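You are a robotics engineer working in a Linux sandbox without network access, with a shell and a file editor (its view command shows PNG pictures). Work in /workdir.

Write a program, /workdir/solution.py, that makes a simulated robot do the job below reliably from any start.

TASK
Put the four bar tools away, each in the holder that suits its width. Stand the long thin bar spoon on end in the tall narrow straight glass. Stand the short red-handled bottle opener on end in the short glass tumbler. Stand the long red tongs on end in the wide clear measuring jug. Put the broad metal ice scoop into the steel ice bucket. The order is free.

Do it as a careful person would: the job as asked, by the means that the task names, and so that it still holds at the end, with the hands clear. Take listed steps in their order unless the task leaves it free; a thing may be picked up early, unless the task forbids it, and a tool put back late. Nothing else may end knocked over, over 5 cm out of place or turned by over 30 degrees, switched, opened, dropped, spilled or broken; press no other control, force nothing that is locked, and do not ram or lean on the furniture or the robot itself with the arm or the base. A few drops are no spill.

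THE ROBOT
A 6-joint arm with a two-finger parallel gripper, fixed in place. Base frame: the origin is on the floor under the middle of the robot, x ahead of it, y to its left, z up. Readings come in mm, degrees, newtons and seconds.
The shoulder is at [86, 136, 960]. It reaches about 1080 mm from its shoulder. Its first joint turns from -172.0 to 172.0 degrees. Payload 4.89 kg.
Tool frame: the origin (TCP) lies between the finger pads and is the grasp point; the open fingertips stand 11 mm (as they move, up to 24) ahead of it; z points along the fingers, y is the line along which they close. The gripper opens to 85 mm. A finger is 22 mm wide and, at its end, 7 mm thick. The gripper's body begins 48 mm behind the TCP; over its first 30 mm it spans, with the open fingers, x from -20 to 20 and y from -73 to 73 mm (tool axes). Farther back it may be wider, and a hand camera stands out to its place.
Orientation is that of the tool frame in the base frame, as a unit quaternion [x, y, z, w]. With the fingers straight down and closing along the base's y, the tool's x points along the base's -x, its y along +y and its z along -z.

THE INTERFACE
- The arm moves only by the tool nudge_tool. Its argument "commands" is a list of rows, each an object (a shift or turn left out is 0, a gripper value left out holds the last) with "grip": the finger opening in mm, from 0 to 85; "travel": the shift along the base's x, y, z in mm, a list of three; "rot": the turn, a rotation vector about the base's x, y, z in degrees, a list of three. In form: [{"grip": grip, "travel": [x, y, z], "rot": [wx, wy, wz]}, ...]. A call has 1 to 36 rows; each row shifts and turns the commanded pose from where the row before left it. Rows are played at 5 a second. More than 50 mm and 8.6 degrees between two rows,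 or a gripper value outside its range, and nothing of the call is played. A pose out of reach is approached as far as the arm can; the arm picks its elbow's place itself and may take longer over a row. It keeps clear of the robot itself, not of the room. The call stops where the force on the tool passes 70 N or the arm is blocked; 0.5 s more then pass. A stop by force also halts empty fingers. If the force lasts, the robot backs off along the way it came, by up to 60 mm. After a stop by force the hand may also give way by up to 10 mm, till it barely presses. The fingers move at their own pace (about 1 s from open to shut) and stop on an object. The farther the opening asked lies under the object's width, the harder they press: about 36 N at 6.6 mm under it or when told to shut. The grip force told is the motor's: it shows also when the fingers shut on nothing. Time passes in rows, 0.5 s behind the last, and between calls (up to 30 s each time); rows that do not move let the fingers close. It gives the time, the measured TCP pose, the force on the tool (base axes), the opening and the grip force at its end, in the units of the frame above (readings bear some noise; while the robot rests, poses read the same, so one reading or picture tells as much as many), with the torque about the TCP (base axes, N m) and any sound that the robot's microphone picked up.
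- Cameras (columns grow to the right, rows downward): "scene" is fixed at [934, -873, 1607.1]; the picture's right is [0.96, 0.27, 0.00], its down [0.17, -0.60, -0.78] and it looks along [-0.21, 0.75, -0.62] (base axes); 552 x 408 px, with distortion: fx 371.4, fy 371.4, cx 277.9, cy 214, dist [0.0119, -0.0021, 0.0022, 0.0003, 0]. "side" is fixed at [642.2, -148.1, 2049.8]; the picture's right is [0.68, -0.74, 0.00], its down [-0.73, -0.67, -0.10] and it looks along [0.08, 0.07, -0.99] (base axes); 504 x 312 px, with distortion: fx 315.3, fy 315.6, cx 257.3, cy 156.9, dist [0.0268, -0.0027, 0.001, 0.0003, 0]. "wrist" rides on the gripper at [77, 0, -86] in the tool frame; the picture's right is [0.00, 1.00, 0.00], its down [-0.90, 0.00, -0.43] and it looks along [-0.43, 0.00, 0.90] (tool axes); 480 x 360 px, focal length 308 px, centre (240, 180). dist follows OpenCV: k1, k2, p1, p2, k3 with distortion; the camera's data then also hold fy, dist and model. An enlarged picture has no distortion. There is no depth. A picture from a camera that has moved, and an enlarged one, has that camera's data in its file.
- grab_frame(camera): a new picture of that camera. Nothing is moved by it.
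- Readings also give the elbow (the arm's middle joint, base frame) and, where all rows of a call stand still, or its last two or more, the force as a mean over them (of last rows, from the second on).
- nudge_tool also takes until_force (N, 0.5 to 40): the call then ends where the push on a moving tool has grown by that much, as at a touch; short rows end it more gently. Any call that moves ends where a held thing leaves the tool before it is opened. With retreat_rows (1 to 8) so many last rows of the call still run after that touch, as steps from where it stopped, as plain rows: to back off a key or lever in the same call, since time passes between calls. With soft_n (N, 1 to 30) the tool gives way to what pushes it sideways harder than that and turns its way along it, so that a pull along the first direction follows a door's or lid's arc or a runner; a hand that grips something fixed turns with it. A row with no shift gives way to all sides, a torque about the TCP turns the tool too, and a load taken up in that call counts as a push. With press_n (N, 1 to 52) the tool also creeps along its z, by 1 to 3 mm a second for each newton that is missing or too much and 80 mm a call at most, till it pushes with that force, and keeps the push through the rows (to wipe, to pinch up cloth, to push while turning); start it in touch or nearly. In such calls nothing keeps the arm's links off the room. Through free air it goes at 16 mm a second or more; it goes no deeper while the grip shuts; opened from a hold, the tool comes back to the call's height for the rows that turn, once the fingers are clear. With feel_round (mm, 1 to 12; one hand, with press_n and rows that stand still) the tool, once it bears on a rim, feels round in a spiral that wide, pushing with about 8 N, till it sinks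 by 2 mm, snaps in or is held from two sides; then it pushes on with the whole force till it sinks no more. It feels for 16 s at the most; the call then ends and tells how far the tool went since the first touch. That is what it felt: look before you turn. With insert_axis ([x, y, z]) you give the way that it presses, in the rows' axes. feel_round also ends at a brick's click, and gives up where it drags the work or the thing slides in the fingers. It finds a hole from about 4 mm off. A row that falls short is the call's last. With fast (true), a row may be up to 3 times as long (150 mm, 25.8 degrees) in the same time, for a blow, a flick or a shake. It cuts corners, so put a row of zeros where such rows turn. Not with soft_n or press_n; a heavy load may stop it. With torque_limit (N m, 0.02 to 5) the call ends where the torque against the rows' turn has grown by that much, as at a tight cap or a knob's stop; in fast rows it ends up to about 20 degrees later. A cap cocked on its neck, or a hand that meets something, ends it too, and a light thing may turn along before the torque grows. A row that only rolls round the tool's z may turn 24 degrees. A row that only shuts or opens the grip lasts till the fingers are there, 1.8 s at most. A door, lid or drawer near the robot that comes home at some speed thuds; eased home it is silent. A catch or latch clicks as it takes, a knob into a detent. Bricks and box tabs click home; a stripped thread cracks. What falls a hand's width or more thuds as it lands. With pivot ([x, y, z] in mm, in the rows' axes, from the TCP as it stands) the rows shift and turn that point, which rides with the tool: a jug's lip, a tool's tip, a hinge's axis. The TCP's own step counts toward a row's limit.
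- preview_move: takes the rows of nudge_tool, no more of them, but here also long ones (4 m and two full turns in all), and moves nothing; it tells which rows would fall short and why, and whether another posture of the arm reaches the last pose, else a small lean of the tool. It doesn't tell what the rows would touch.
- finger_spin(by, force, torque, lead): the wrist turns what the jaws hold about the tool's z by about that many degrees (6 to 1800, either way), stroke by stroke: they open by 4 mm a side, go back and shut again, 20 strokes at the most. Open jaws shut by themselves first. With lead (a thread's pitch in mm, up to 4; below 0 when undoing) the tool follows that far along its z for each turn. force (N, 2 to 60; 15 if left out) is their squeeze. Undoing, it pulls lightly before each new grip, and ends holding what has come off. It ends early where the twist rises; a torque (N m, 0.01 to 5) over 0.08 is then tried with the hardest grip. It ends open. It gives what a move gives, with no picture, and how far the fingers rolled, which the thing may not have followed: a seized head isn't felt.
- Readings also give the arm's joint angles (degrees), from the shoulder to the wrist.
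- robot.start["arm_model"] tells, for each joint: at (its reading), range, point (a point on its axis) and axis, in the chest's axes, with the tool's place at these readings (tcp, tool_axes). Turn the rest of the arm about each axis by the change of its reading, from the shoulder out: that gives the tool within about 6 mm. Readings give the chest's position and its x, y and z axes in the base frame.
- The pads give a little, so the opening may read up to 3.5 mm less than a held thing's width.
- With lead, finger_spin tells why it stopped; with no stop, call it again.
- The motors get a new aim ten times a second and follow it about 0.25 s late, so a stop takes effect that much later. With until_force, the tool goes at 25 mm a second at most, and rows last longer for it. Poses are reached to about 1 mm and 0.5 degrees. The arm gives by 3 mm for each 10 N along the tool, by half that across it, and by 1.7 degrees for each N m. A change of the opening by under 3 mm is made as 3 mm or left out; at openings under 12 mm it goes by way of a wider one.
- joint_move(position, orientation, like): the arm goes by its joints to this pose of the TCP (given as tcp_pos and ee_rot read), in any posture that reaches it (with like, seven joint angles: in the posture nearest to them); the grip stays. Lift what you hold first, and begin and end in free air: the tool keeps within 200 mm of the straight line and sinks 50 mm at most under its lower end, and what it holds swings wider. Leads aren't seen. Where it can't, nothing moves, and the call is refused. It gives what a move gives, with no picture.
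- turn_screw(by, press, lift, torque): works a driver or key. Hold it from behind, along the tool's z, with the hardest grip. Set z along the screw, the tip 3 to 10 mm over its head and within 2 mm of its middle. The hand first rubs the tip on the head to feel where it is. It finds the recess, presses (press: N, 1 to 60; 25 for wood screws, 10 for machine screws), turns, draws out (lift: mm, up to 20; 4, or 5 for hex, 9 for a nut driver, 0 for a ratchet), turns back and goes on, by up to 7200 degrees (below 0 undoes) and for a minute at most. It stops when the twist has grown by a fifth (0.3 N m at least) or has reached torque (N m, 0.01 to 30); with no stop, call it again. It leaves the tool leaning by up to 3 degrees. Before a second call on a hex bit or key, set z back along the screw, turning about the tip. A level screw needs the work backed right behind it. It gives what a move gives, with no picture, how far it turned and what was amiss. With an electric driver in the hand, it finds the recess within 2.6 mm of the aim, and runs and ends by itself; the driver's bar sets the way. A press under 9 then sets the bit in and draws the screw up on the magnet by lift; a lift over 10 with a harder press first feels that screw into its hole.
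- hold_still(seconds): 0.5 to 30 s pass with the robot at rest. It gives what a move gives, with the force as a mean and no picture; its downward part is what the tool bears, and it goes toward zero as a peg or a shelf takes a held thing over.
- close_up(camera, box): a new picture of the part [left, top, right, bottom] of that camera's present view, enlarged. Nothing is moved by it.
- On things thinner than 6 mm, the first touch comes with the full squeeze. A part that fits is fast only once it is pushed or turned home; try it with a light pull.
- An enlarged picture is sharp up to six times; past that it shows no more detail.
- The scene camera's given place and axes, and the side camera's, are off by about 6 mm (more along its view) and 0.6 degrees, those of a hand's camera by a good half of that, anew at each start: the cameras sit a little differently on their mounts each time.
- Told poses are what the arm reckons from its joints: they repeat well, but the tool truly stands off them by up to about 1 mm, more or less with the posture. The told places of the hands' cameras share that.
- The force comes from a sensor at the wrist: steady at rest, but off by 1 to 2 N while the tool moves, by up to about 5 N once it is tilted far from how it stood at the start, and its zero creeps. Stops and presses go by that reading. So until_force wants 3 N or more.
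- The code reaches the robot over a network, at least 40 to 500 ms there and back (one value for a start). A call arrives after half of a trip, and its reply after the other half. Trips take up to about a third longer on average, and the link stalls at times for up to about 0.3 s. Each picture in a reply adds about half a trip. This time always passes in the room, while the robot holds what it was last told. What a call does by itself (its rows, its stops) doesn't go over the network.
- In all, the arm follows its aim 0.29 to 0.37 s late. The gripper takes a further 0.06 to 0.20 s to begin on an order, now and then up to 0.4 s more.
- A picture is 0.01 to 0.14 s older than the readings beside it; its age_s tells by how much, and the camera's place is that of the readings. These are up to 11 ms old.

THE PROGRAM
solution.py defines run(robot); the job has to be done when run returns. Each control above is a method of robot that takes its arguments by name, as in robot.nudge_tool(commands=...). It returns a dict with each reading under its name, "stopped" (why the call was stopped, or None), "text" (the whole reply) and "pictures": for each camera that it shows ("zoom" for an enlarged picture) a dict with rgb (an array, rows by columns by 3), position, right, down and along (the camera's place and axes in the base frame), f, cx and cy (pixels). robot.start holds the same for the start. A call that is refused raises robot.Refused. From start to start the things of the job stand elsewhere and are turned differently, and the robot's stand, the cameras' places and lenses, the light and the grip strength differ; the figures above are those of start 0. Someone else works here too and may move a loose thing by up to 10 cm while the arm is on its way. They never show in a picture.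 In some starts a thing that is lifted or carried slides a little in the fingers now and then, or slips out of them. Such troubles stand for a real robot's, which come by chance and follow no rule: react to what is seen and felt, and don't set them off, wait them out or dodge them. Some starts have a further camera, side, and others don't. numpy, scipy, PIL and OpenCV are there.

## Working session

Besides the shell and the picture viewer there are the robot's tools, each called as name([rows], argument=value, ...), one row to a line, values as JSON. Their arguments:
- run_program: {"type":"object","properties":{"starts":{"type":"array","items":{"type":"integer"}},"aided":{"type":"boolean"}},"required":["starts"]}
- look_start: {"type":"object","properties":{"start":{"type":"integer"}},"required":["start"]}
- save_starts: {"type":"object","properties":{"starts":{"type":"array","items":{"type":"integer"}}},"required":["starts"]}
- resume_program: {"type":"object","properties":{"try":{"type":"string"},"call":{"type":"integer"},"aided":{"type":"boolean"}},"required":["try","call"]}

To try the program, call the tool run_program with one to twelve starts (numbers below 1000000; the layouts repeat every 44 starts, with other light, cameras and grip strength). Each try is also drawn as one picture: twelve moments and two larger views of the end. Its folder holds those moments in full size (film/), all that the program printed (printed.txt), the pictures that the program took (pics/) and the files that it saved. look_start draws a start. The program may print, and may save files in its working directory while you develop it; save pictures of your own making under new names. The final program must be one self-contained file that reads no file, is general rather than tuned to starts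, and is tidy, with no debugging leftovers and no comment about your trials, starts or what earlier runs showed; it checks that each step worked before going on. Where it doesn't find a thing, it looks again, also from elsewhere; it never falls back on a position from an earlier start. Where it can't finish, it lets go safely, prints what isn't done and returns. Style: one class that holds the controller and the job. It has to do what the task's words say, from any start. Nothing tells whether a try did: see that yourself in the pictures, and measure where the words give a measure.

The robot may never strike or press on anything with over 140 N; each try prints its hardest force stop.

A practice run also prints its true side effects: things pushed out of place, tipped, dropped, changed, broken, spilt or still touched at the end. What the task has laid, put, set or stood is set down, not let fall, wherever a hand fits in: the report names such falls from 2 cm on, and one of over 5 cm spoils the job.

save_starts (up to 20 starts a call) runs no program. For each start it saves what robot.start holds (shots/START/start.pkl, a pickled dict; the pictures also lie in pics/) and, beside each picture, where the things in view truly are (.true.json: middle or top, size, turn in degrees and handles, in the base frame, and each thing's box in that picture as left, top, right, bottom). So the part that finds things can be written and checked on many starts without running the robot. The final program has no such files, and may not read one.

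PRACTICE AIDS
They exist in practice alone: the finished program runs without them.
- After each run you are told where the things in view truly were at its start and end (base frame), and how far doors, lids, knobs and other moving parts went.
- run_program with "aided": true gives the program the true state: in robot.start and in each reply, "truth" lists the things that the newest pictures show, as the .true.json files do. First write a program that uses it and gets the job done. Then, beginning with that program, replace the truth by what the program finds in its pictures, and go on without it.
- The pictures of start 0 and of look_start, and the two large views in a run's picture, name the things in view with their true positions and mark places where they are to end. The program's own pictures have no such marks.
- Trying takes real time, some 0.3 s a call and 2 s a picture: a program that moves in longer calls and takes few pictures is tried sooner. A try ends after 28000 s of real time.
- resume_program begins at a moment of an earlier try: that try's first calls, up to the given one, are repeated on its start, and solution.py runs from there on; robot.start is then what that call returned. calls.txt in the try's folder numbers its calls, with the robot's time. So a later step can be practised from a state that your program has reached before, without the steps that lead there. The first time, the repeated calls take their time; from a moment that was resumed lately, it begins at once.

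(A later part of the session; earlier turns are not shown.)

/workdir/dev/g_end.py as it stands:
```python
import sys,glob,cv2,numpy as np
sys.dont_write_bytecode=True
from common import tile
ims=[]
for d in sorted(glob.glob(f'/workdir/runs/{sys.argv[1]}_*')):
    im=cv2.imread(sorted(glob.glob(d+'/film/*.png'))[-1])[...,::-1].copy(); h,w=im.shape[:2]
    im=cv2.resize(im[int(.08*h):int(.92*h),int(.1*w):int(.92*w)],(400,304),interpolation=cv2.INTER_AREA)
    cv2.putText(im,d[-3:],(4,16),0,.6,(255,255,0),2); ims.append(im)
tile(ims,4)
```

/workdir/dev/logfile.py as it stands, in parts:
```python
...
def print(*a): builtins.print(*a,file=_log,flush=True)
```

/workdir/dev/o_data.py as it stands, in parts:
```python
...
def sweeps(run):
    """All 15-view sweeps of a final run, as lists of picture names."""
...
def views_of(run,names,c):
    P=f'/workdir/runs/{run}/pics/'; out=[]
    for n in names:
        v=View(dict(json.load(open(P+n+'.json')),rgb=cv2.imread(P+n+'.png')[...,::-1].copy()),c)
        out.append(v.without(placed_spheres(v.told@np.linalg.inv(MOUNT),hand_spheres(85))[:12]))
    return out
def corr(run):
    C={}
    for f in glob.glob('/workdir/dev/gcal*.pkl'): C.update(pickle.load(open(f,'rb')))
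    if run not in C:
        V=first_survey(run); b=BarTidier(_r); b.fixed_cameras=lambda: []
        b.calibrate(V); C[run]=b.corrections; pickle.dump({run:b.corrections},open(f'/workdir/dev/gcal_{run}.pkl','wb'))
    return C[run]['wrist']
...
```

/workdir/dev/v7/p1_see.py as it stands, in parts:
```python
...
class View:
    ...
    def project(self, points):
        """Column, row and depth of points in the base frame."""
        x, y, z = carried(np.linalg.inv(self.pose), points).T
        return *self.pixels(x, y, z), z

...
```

View /workdir/view/a.png

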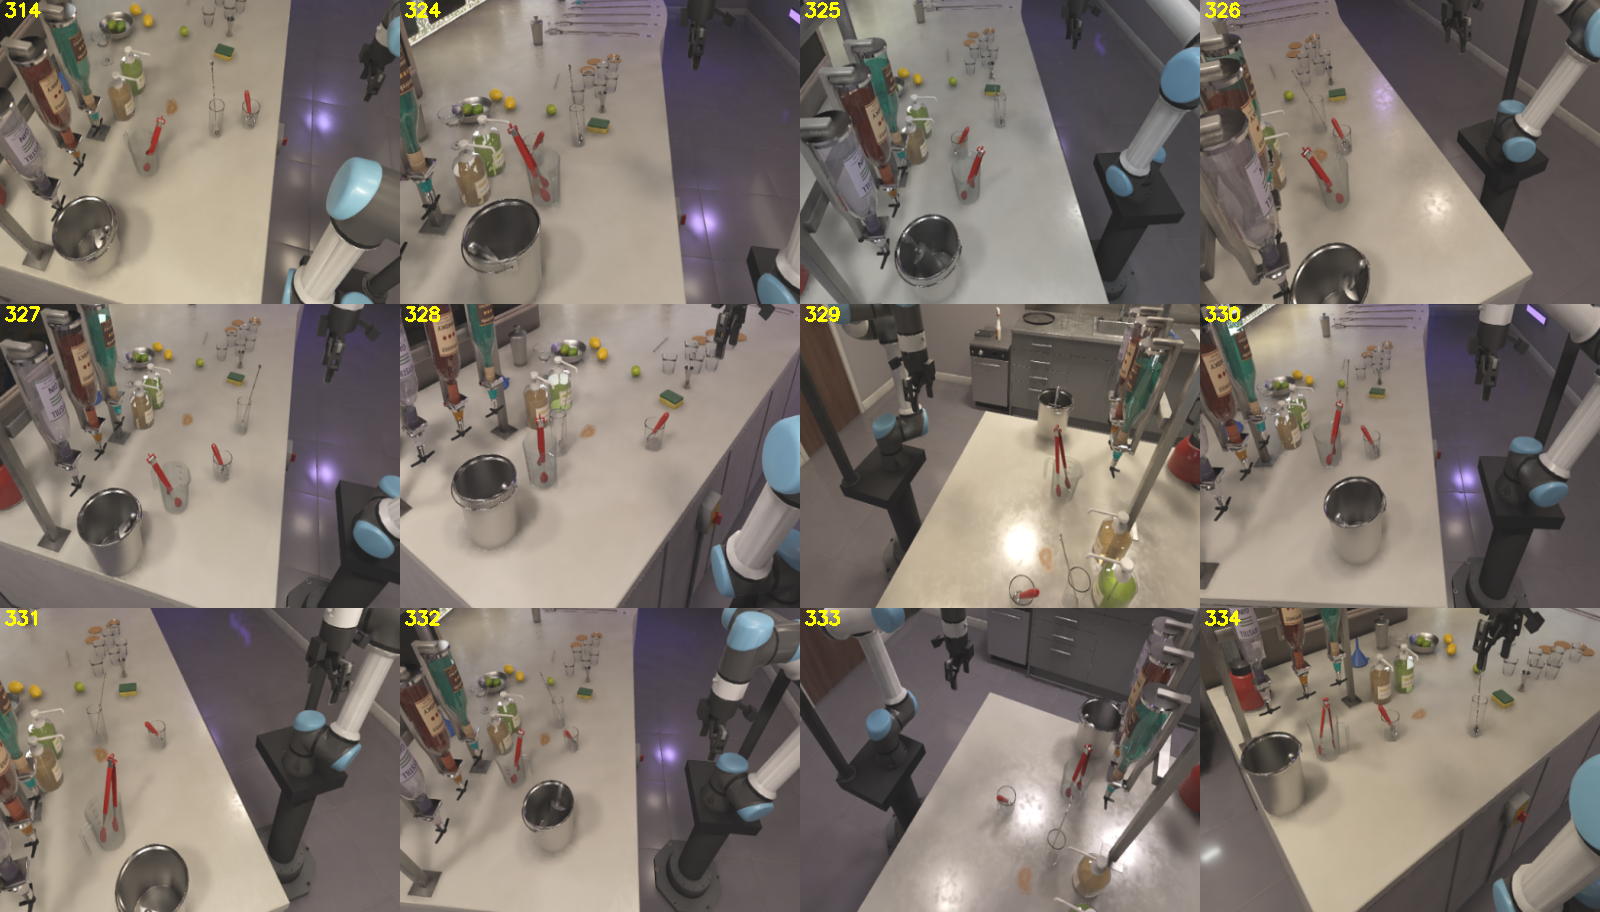

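run_program(starts=[335,336,337,338,339,340,341,342,343,344,345,346])

```text
start 335: the program ran to its end; ended at 369 s after 189 calls; force stops 0; side effects: none; picture: runs/055_start335/film.png
truly, at the start (base frame, mm): bar spoon middle [576.0, -421.0, 854.0], turned 133.0 degrees; tall glass middle [788.0, -397.0, 925.0], turned -104.0 degrees; bottle opener middle [656.0, -78.0, 862.0], turned 120.0 degrees; tumbler middle [1013.0, -168.0, 896.0], turned -109.0 degrees; tongs middle [637.0, -222.0, 865.0], turned 179.0 degrees; measuring jug middle [900.0, 154.0, 922.0], turned 70.0 degrees; ice scoop middle [571.0, 250.0, 871.0], turned -103.0 degrees; ice bucket middle [770.0, 385.0, 945.0], turned 177.0 degrees
truly, at the end (base frame, mm): bar spoon middle [814.0, -398.0, 999.0], turned -180.0 degrees; tall glass middle [788.0, -397.0, 925.0], turned -104.0 degrees; bottle opener middle [1000.0, -167.0, 921.0], turned 8.0 degrees; tumbler middle [1013.0, -168.0, 896.0], turned -109.0 degrees; tongs middle [938.0, 141.0, 987.0], turned -153.0 degrees; measuring jug middle [900.0, 153.0, 922.0], turned 70.0 degrees; ice scoop middle [759.0, 352.0, 951.0], turned -117.0 degrees; ice bucket middle [770.0, 384.0, 945.0], turned 177.0 degrees
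truly, parts that move: ice bucket handle turns from 93 (shut) to -93 (open) degrees: 93 at the start, 93 to 93 on the way, 93 at the end; sugar syrup pump slides from 0 (shut) to 18 (open) mm: -0 at the start, -0 to -0 on the way, -0 at the end; lime cordial pump slides from 0 (shut) to 18 (open) mm: -0 at the start, -0 to -0 on the way, -0 at the end; gantry curacao push bar slides from 0 (shut) to 12 (open) mm: -0 at the start, -0 to -0 on the way, -0 at the end; gantry whisky push bar slides from 0 (shut) to 12 (open) mm: -0 at the start, -0 to -0 on the way, -0 at the end; gantry gin push bar slides from 0 (shut) to 12 (open) mm: -0 at the start, -0 to -0 on the way, -0 at the end

start 336: the program ran to its end; ended at 474 s after 199 calls; force stops 0; side effects: none; picture: runs/055_start336/film.png
truly, at the start (base frame, mm): bar spoon middle [650.0, -543.0, 854.0], turned 0.0 degrees; tall glass middle [973.0, -492.0, 925.0], turned -107.0 degrees; bottle opener middle [550.0, -466.0, 862.0], turned 168.0 degrees; tumbler middle [768.0, -380.0, 896.0], turned 123.0 degrees; tongs middle [602.0, -233.0, 865.0], turned 17.0 degrees; measuring jug middle [928.0, -247.0, 922.0], turned -89.0 degrees; ice scoop middle [573.0, 58.0, 871.0], turned -14.0 degrees; ice bucket middle [1014.0, -5.0, 945.0], turned 26.0 degrees
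truly, at the end (base frame, mm): bar spoon middle [950.0, -478.0, 1002.0], turned -41.0 degrees; tall glass middle [973.0, -492.0, 925.0], turned -107.0 degrees; bottle opener middle [769.0, -371.0, 923.0], turned -112.0 degrees; tumbler middle [768.0, -380.0, 896.0], turned 123.0 degrees; tongs middle [890.0, -216.0, 986.0], turned -38.0 degrees; measuring jug middle [928.0, -247.0, 922.0], turned -89.0 degrees; ice scoop middle [983.0, -11.0, 949.0], turned -175.0 degrees; ice bucket middle [1014.0, -5.0, 945.0], turned 26.0 degrees
truly, parts that move: ice bucket handle turns from 93 (shut) to -93 (open) degrees: 93 at the start, 93 to 93 on the way, 93 at the end; gantry curacao push bar slides from 0 (shut) to 12 (open) mm: -0 at the start, -0 to -0 on the way, -0 at the end; gantry whisky push bar slides from 0 (shut) to 12 (open) mm: -0 at the start, -0 to -0 on the way, -0 at the end; sugar syrup pump slides from 0 (shut) to 18 (open) mm: -0 at the start, -0 to -0 on the way, -0 at the end; gantry gin push bar slides from 0 (shut) to 12 (open) mm: -0 at the start, -0 to -0 on the way, -0 at the end; lime cordial pump slides from 0 (shut) to 18 (open) mm: -0 at the start, -0 to -0 on the way, -0 at the end; bar power switch turns from 0 (shut) to 90 (open) degrees: 90 at the start, 90 to 90 on the way, 90 at the end

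start 337: the program ran to its end; ended at 955 s after 399 calls; force stops 0; side effects: none; picture: runs/055_start337/film.png
truly, at the start (base frame, mm): bar spoon middle [711.0, -145.0, 854.0], turned -178.0 degrees; tall glass middle [994.0, -473.0, 925.0], turned -126.0 degrees; bottle opener middle [541.0, -280.0, 862.0], turned -52.0 degrees; tumbler middle [940.0, -279.0, 896.0], turned -141.0 degrees; tongs middle [733.0, -5.0, 865.0], turned 19.0 degrees; measuring jug middle [1027.0, 79.0, 922.0], turned -55.0 degrees; ice scoop middle [585.0, 220.0, 871.0], turned -132.0 degrees; ice bucket middle [825.0, 335.0, 945.0], turned -72.0 degrees
truly, at the end (base frame, mm): bar spoon middle [971.0, -460.0, 1000.0], turned -32.0 degrees; tall glass middle [994.0, -473.0, 925.0], turned -126.0 degrees; bottle opener middle [942.0, -288.0, 923.0], turned 126.0 degrees; tumbler middle [940.0, -279.0, 896.0], turned -141.0 degrees; tongs middle [985.0, 87.0, 987.0], turned 13.0 degrees; measuring jug middle [1031.0, 75.0, 922.0], turned -60.0 degrees; ice scoop middle [845.0, 379.0, 962.0], turned 69.0 degrees; ice bucket middle [825.0, 335.0, 945.0], turned -72.0 degrees
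truly, parts that move: ice bucket handle turns from 93 (shut) to -93 (open) degrees: 93 at the start, 93 to 93 on the way, 93 at the end; bar power switch turns from 0 (shut) to 90 (open) degrees: 90 at the start, 90 to 90 on the way, 90 at the end; sugar syrup pump slides from 0 (shut) to 18 (open) mm: -0 at the start, -0 to -0 on the way, -0 at the end; lime cordial pump slides from 0 (shut) to 18 (open) mm: -0 at the start, -0 to -0 on the way, -0 at the end; gantry curacao push bar slides from 0 (shut) to 12 (open) mm: -0 at the start, -0 to -0 on the way, -0 at the end; gantry whisky push bar slides from 0 (shut) to 12 (open) mm: -0 at the start, -0 to -0 on the way, -0 at the end; gantry gin push bar slides from 0 (shut) to 12 (open) mm: -0 at the start, -0 to -0 on the way, -0 at the end
Setback: the tongs slipped out of the fingers.
Setback: the tongs slipped out of the fingers.
Setback: the fingers met something over the tongs.
Setback: a close look does not show the tongs in the expected place.

start 338: the program ran to its end; ended at 364 s after 188 calls; force stops 0; side effects: none; picture: runs/055_start338/film.png
truly, at the start (base frame, mm): bar spoon middle [371.0, -592.0, 854.0], turned -59.0 degrees; tall glass middle [542.0, -648.0, 925.0], turned -142.0 degrees; bottle opener middle [448.0, -257.0, 862.0], turned 34.0 degrees; tumbler middle [588.0, -240.0, 896.0], turned 29.0 degrees; tongs middle [421.0, -79.0, 865.0], turned -149.0 degrees; measuring jug middle [802.0, -283.0, 922.0], turned 11.0 degrees; ice scoop middle [380.0, 141.0, 871.0], turned -76.0 degrees; ice bucket middle [909.0, 147.0, 945.0], turned 16.0 degrees
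truly, at the end (base frame, mm): bar spoon middle [542.0, -674.0, 999.0], turned 91.0 degrees; tall glass middle [542.0, -648.0, 925.0], turned -142.0 degrees; bottle opener middle [582.0, -234.0, 923.0], turned -52.0 degrees; tumbler middle [588.0, -240.0, 896.0], turned 29.0 degrees; tongs middle [830.0, -285.0, 987.0], turned -153.0 degrees; measuring jug middle [802.0, -284.0, 922.0], turned 11.0 degrees; ice scoop middle [873.0, 145.0, 951.0], turned 177.0 degrees; ice bucket middle [908.0, 147.0, 945.0], turned 16.0 degrees
truly, parts that move: ice bucket handle turns from 93 (shut) to -93 (open) degrees: 93 at the start, 93 to 93 on the way, 93 at the end; gantry gin push bar slides from 0 (shut) to 12 (open) mm: -0 at the start, -0 to -0 on the way, -0 at the end; gantry whisky push bar slides from 0 (shut) to 12 (open) mm: -0 at the start, -0 to -0 on the way, -0 at the end; gantry curacao push bar slides from 0 (shut) to 12 (open) mm: -0 at the start, -0 to -0 on the way, -0 at the end; sugar syrup pump slides from 0 (shut) to 18 (open) mm: -0 at the start, -0 to -0 on the way, -0 at the end; lime cordial pump slides from 0 (shut) to 18 (open) mm: -0 at the start, -0 to -0 on the way, -0 at the end; bar power switch turns from 0 (shut) to 90 (open) degrees: 90 at the start, 90 to 90 on the way, 90 at the end

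start 339: the program ran to its end; ended at 505 s after 240 calls; force stops 0; side effects: none; picture: runs/055_start339/film.png
truly, at the start (base frame, mm): bar spoon middle [427.0, -320.0, 854.0], turned 139.0 degrees; tall glass middle [908.0, -330.0, 925.0], turned -33.0 degrees; bottle opener middle [408.0, -83.0, 862.0], turned -10.0 degrees; tumbler middle [734.0, -241.0, 896.0], turned -14.0 degrees; tongs middle [581.0, -29.0, 865.0], turned -82.0 degrees; measuring jug middle [786.0, 14.0, 922.0], turned 28.0 degrees; ice scoop middle [536.0, 357.0, 871.0], turned -103.0 degrees; ice bucket middle [897.0, 333.0, 945.0], turned -25.0 degrees
truly, at the end (base frame, mm): bar spoon middle [881.0, -327.0, 999.0], turned -4.0 degrees; tall glass middle [908.0, -330.0, 925.0], turned -33.0 degrees; bottle opener middle [742.0, -242.0, 923.0], turned 164.0 degrees; tumbler middle [734.0, -241.0, 896.0], turned -14.0 degrees; tongs middle [803.0, -21.0, 988.0], turned 153.0 degrees; measuring jug middle [786.0, 14.0, 922.0], turned 28.0 degrees; ice scoop middle [868.0, 334.0, 948.0], turned 176.0 degrees; ice bucket middle [896.0, 333.0, 945.0], turned -24.0 degrees
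truly, parts that move: ice bucket handle turns from 93 (shut) to -93 (open) degrees: 93 at the start, 93 to 93 on the way, 93 at the end; gantry curacao push bar slides from 0 (shut) to 12 (open) mm: -0 at the start, -0 to -0 on the way, -0 at the end; sugar syrup pump slides from 0 (shut) to 18 (open) mm: -0 at the start, -0 to -0 on the way, -0 at the end; lime cordial pump slides from 0 (shut) to 18 (open) mm: -0 at the start, -0 to -0 on the way, -0 at the end; gantry whisky push bar slides from 0 (shut) to 12 (open) mm: -0 at the start, -0 to -0 on the way, -0 at the end; gantry gin push bar slides from 0 (shut) to 12 (open) mm: -0 at the start, -0 to -0 on the way, -0 at the end
Setback: the ice scoop slipped out of the fingers.

start 340: the program ran to its end; ended at 507 s after 254 calls; force stops 0; side effects: none; picture: runs/055_start340/film.png
truly, at the start (base frame, mm): bar spoon middle [583.0, -436.0, 854.0], turned -1.0 degrees; tall glass middle [912.0, -404.0, 925.0], turned -154.0 degrees; bottle opener middle [692.0, -224.0, 862.0], turned -147.0 degrees; tumbler middle [1020.0, -388.0, 896.0], turned 167.0 degrees; tongs middle [636.0, -66.0, 865.0], turned 6.0 degrees; measuring jug middle [886.0, -207.0, 922.0], turned 111.0 degrees; ice scoop middle [682.0, 223.0, 871.0], turned -3.0 degrees; ice bucket middle [983.0, 329.0, 945.0], turned 145.0 degrees
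truly, at the end (base frame, mm): bar spoon middle [938.0, -404.0, 999.0], turned 177.0 degrees; tall glass middle [912.0, -404.0, 925.0], turned -154.0 degrees; bottle opener middle [1033.0, -371.0, 932.0], turned -127.0 degrees; tumbler middle [1020.0, -388.0, 896.0], turned 167.0 degrees; tongs middle [934.0, -220.0, 987.0], turned -153.0 degrees; measuring jug middle [886.0, -207.0, 922.0], turned 111.0 degrees; ice scoop middle [953.0, 310.0, 951.0], turned -154.0 degrees; ice bucket middle [983.0, 329.0, 945.0], turned 145.0 degrees
truly, parts that move: sugar syrup pump slides from 0 (shut) to 18 (open) mm: -0 at the start, -0 to -0 on the way, -0 at the end; bar power switch turns from 0 (shut) to 90 (open) degrees: 90 at the start, 90 to 90 on the way, 90 at the end; lime cordial pump slides from 0 (shut) to 18 (open) mm: -0 at the start, -0 to -0 on the way, -0 at the end; gantry curacao push bar slides from 0 (shut) to 12 (open) mm: -0 at the start, -0 to -0 on the way, -0 at the end; ice bucket handle turns from 93 (shut) to -93 (open) degrees: 93 at the start, 93 to 93 on the way, 93 at the end; gantry whisky push bar slides from 0 (shut) to 12 (open) mm: -0 at the start, -0 to -0 on the way, -0 at the end; gantry gin push bar slides from 0 (shut) to 12 (open) mm: -0 at the start, -0 to -0 on the way, -0 at the end
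Setback: a close look does not show the bottle opener in the expected place.

start 341: the program ran to its end; ended at 752 s after 332 calls; force stops 0; side effects: none; picture: runs/055_start341/film.png
truly, at the start (base frame, mm): bar spoon middle [727.0, -375.0, 854.0], turned 156.0 degrees; tall glass middle [976.0, -318.0, 925.0], turned 86.0 degrees; bottle opener middle [591.0, -128.0, 862.0], turned -40.0 degrees; tumbler middle [744.0, -12.0, 896.0], turned 95.0 degrees; tongs middle [639.0, 85.0, 865.0], turned 0.0 degrees; measuring jug middle [956.0, 108.0, 922.0], turned 18.0 degrees; ice scoop middle [717.0, 289.0, 871.0], turned -83.0 degrees; ice bucket middle [941.0, 355.0, 945.0], turned 96.0 degrees
truly, at the end (base frame, mm): bar spoon middle [949.0, -320.0, 1000.0], turned 1.0 degrees; tall glass middle [976.0, -318.0, 925.0], turned 86.0 degrees; bottle opener middle [743.0, -4.0, 923.0], turned -83.0 degrees; tumbler middle [744.0, -12.0, 896.0], turned 95.0 degrees; tongs middle [960.0, 92.0, 988.0], turned 168.0 degrees; measuring jug middle [956.0, 108.0, 922.0], turned 18.0 degrees; ice scoop middle [904.0, 353.0, 952.0], turned -178.0 degrees; ice bucket middle [940.0, 355.0, 945.0], turned 96.0 degrees
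truly, parts that move: sugar syrup pump slides from 0 (shut) to 18 (open) mm: -0 at the start, -0 to -0 on the way, -0 at the end; ice bucket handle turns from 93 (shut) to -93 (open) degrees: 93 at the start, 93 to 93 on the way, 93 at the end; gantry whisky push bar slides from 0 (shut) to 12 (open) mm: -0 at the start, -0 to -0 on the way, -0 at the end; gantry curacao push bar slides from 0 (shut) to 12 (open) mm: -0 at the start, -0 to -0 on the way, -0 at the end; gantry gin push bar slides from 0 (shut) to 12 (open) mm: -0 at the start, -0 to -0 on the way, -0 at the end; lime cordial pump slides from 0 (shut) to 18 (open) mm: -0 at the start, -0 to -0 on the way, -0 at the end
Setback: the ice scoop slipped out of the fingers.
Setback: a close look does not show the bottle opener in the expected place.
Setback: the ice scoop slipped out of the fingers.

start 342: the program ran to its end; ended at 438 s after 191 calls; force stops 0; side effects: none; picture: runs/055_start342/film.png
truly, at the start (base frame, mm): bar spoon middle [622.0, -343.0, 854.0], turned 74.0 degrees; tall glass middle [906.0, -388.0, 925.0], turned 15.0 degrees; bottle opener middle [475.0, 41.0, 862.0], turned -105.0 degrees; tumbler middle [722.0, -116.0, 896.0], turned 98.0 degrees; tongs middle [648.0, 128.0, 865.0], turned 77.0 degrees; measuring jug middle [871.0, 50.0, 922.0], turned 175.0 degrees; ice scoop middle [707.0, 463.0, 871.0], turned -84.0 degrees; ice bucket middle [890.0, 451.0, 945.0], turned 83.0 degrees
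truly, at the end (base frame, mm): bar spoon middle [882.0, -376.0, 1000.0], turned -29.0 degrees; tall glass middle [906.0, -388.0, 925.0], turned 15.0 degrees; bottle opener middle [721.0, -125.0, 923.0], turned 62.0 degrees; tumbler middle [722.0, -116.0, 896.0], turned 98.0 degrees; tongs middle [846.0, 61.0, 986.0], turned -31.0 degrees; measuring jug middle [871.0, 50.0, 922.0], turned 175.0 degrees; ice scoop middle [858.0, 440.0, 951.0], turned -172.0 degrees; ice bucket middle [889.0, 451.0, 945.0], turned 84.0 degrees
truly, parts that move: ice bucket handle turns from 93 (shut) to -93 (open) degrees: 93 at the start, 93 to 93 on the way, 93 at the end; sugar syrup pump slides from 0 (shut) to 18 (open) mm: -0 at the start, -0 to -0 on the way, -0 at the end; lime cordial pump slides from 0 (shut) to 18 (open) mm: -0 at the start, -0 to -0 on the way, -0 at the end; gantry curacao push bar slides from 0 (shut) to 12 (open) mm: -0 at the start, -0 to -0 on the way, -0 at the end; gantry whisky push bar slides from 0 (shut) to 12 (open) mm: -0 at the start, -0 to -0 on the way, -0 at the end; gantry gin push bar slides from 0 (shut) to 12 (open) mm: -0 at the start, -0 to -0 on the way, -0 at the end; bar power switch turns from 0 (shut) to 90 (open) degrees: 90 at the start, 90 to 90 on the way, 90 at the end

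start 343: the program ran to its end; ended at 402 s after 199 calls; force stops 0; side effects: none; picture: runs/055_start343/film.png
truly, at the start (base frame, mm): bar spoon middle [761.0, -225.0, 854.0], turned 84.0 degrees; tall glass middle [955.0, -410.0, 925.0], turned -49.0 degrees; bottle opener middle [610.0, -83.0, 862.0], turned -167.0 degrees; tumbler middle [856.0, -227.0, 896.0], turned 43.0 degrees; tongs middle [580.0, 34.0, 865.0], turned 0.0 degrees; measuring jug middle [879.0, 49.0, 922.0], turned -71.0 degrees; ice scoop middle [535.0, 253.0, 871.0], turned -101.0 degrees; ice bucket middle [859.0, 373.0, 945.0], turned -48.0 degrees
truly, at the end (base frame, mm): bar spoon middle [928.0, -411.0, 999.0], turned 2.0 degrees; tall glass middle [955.0, -410.0, 925.0], turned -49.0 degrees; bottle opener middle [859.0, -219.0, 923.0], turned -113.0 degrees; tumbler middle [856.0, -227.0, 896.0], turned 43.0 degrees; tongs middle [917.0, 59.0, 987.0], turned -159.0 degrees; measuring jug middle [879.0, 49.0, 922.0], turned -71.0 degrees; ice scoop middle [884.0, 414.0, 962.0], turned 62.0 degrees; ice bucket middle [859.0, 373.0, 945.0], turned -48.0 degrees
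truly, parts that move: ice bucket handle turns from 93 (shut) to -93 (open) degrees: 93 at the start, 93 to 93 on the way, 93 at the end; gantry curacao push bar slides from 0 (shut) to 12 (open) mm: -0 at the start, -0 to -0 on the way, -0 at the end; sugar syrup pump slides from 0 (shut) to 18 (open) mm: -0 at the start, -0 to -0 on the way, -0 at the end; lime cordial pump slides from 0 (shut) to 18 (open) mm: -0 at the start, -0 to -0 on the way, -0 at the end; gantry gin push bar slides from 0 (shut) to 12 (open) mm: -0 at the start, -0 to -0 on the way, -0 at the end; gantry whisky push bar slides from 0 (shut) to 12 (open) mm: -0 at the start, -0 to -0 on the way, -0 at the end

start 344: the program ran to its end; ended at 408 s after 193 calls; force stops 0; side effects: none; picture: runs/055_start344/film.png
truly, at the start (base frame, mm): bar spoon middle [561.0, -500.0, 854.0], turned 122.0 degrees; tall glass middle [787.0, -407.0, 925.0], turned -34.0 degrees; bottle opener middle [503.0, -259.0, 862.0], turned 141.0 degrees; tumbler middle [932.0, -362.0, 896.0], turned 49.0 degrees; tongs middle [710.0, -109.0, 865.0], turned 130.0 degrees; measuring jug middle [980.0, -88.0, 922.0], turned -168.0 degrees; ice scoop middle [583.0, 215.0, 871.0], turned -71.0 degrees; ice bucket middle [959.0, 321.0, 945.0], turned -137.0 degrees
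truly, at the end (base frame, mm): bar spoon middle [813.0, -407.0, 1000.0], turned -176.0 degrees; tall glass middle [787.0, -407.0, 925.0], turned -34.0 degrees; bottle opener middle [940.0, -361.0, 923.0], turned 174.0 degrees; tumbler middle [932.0, -362.0, 896.0], turned 49.0 degrees; tongs middle [957.0, -106.0, 987.0], turned 1.0 degrees; measuring jug middle [980.0, -88.0, 922.0], turned -168.0 degrees; ice scoop middle [932.0, 302.0, 950.0], turned -153.0 degrees; ice bucket middle [959.0, 321.0, 945.0], turned -137.0 degrees
truly, parts that move: ice bucket handle turns from 93 (shut) to -93 (open) degrees: 93 at the start, 93 to 93 on the way, 93 at the end; bar power switch turns from 0 (shut) to 90 (open) degrees: 90 at the start, 90 to 90 on the way, 90 at the end; lime cordial pump slides from 0 (shut) to 18 (open) mm: -0 at the start, -0 to -0 on the way, -0 at the end; sugar syrup pump slides from 0 (shut) to 18 (open) mm: -0 at the start, -0 to -0 on the way, -0 at the end; gantry curacao push bar slides from 0 (shut) to 12 (open) mm: -0 at the start, -0 to -0 on the way, -0 at the end; gantry gin push bar slides from 0 (shut) to 12 (open) mm: -0 at the start, -0 to -0 on the way, -0 at the end; gantry whisky push bar slides from 0 (shut) to 12 (open) mm: -0 at the start, -0 to -0 on the way, -0 at the end

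start 345: the program ran to its end; ended at 405 s after 187 calls; force stops 0; side effects: none; picture: runs/055_start345/film.png
truly, at the start (base frame, mm): bar spoon middle [615.0, -403.0, 854.0], turned 124.0 degrees; tall glass middle [914.0, -211.0, 925.0], turned -72.0 degrees; bottle opener middle [547.0, -188.0, 862.0], turned -45.0 degrees; tumbler middle [992.0, -1.0, 896.0], turned 168.0 degrees; tongs middle [499.0, 79.0, 865.0], turned -66.0 degrees; measuring jug middle [768.0, 14.0, 922.0], turned -31.0 degrees; ice scoop middle [579.0, 385.0, 871.0], turned 98.0 degrees; ice bucket middle [842.0, 394.0, 945.0], turned 49.0 degrees
truly, at the end (base frame, mm): bar spoon middle [937.0, -199.0, 999.0], turned -152.0 degrees; tall glass middle [914.0, -211.0, 925.0], turned -72.0 degrees; bottle opener middle [982.0, -9.0, 920.0], turned 40.0 degrees; tumbler middle [992.0, -1.0, 896.0], turned 168.0 degrees; tongs middle [760.0, 62.0, 986.0], turned -82.0 degrees; measuring jug middle [767.0, 14.0, 922.0], turned -31.0 degrees; ice scoop middle [819.0, 365.0, 951.0], turned -130.0 degrees; ice bucket middle [841.0, 393.0, 945.0], turned 49.0 degrees
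truly, parts that move: ice bucket handle turns from 93 (shut) to -93 (open) degrees: 93 at the start, 93 to 93 on the way, 93 at the end; bar power switch turns from 0 (shut) to 90 (open) degrees: 90 at the start, 90 to 90 on the way, 90 at the end; sugar syrup pump slides from 0 (shut) to 18 (open) mm: -0 at the start, -0 to -0 on the way, -0 at the end; gantry curacao push bar slides from 0 (shut) to 12 (open) mm: -0 at the start, -0 to -0 on the way, -0 at the end; gantry whisky push bar slides from 0 (shut) to 12 (open) mm: -0 at the start, -0 to -0 on the way, -0 at the end; lime cordial pump slides from 0 (shut) to 18 (open) mm: -0 at the start, -0 to -0 on the way, -0 at the end; gantry gin push bar slides from 0 (shut) to 12 (open) mm: -0 at the start, -0 to -0 on the way, -0 at the end

start 346: the program ran to its end; ended at 525 s after 247 calls; force stops 0; side effects: none; picture: runs/055_start346/film.png
truly, at the start (base frame, mm): bar spoon middle [498.0, -393.0, 854.0], turned 71.0 degrees; tall glass middle [743.0, -181.0, 925.0], turned 166.0 degrees; bottle opener middle [535.0, -104.0, 862.0], turned -155.0 degrees; tumbler middle [748.0, -296.0, 896.0], turned -105.0 degrees; tongs middle [586.0, 38.0, 865.0], turned -23.0 degrees; measuring jug middle [858.0, 139.0, 922.0], turned -174.0 degrees; ice scoop middle [553.0, 402.0, 871.0], turned -106.0 degrees; ice bucket middle [919.0, 351.0, 945.0], turned -80.0 degrees
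truly, at the end (base frame, mm): bar spoon middle [755.0, -204.0, 1000.0], turned 122.0 degrees; tall glass middle [743.0, -181.0, 925.0], turned 166.0 degrees; bottle opener middle [736.0, -297.0, 920.0], turned 13.0 degrees; tumbler middle [748.0, -296.0, 896.0], turned -105.0 degrees; tongs middle [853.0, 108.0, 988.0], turned 60.0 degrees; measuring jug middle [859.0, 140.0, 922.0], turned -174.0 degrees; ice scoop middle [884.0, 346.0, 951.0], turned 180.0 degrees; ice bucket middle [919.0, 351.0, 945.0], turned -80.0 degrees
truly, parts that move: ice bucket handle turns from 93 (shut) to -93 (open) degrees: 93 at the start, 93 to 93 on the way, 93 at the end; bar power switch turns from 0 (shut) to 90 (open) degrees: 90 at the start, 90 to 90 on the way, 90 at the end; lime cordial pump slides from 0 (shut) to 18 (open) mm: -0 at the start, -0 to -0 on the way, -0 at the end; sugar syrup pump slides from 0 (shut) to 18 (open) mm: -0 at the start, -0 to -0 on the way, -0 at the end; gantry gin push bar slides from 0 (shut) to 12 (open) mm: -0 at the start, -0 to -0 on the way, -0 at the end; gantry whisky push bar slides from 0 (shut) to 12 (open) mm: -0 at the start, -0 to -0 on the way, -0 at the end; gantry curacao push bar slides from 0 (shut) to 12 (open) mm: -0 at the start, -0 to -0 on the way, -0 at the end
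Setback: the bar spoon slipped out of the fingers.
```

```bash
cd /workdir; python3 dev/g_end.py 055; cd dev; cat > o_340.py <<'E'
from o_data import *
run='055_start340'
S=sweeps(run); V=views_of(run,S[-1],corr(run))
ims=[]
P=np.array([[1020.,-388,925]])
for v in V:
    u,w,z=v.project(P); u,w=int(u[0]),int(w[0])
    if 45<u<435 and 50<w<250: ims.append(cv2.resize(v.rgb[w-45:w+45,u-45:u+45],(360,360),interpolation=cv2.INTER_CUBIC))
print(len(ims)); cv2.imwrite('/workdir/view/b.png',np.hstack(ims[:4])[...,::-1])
E
python3 o_340.py
```

```text
3
```

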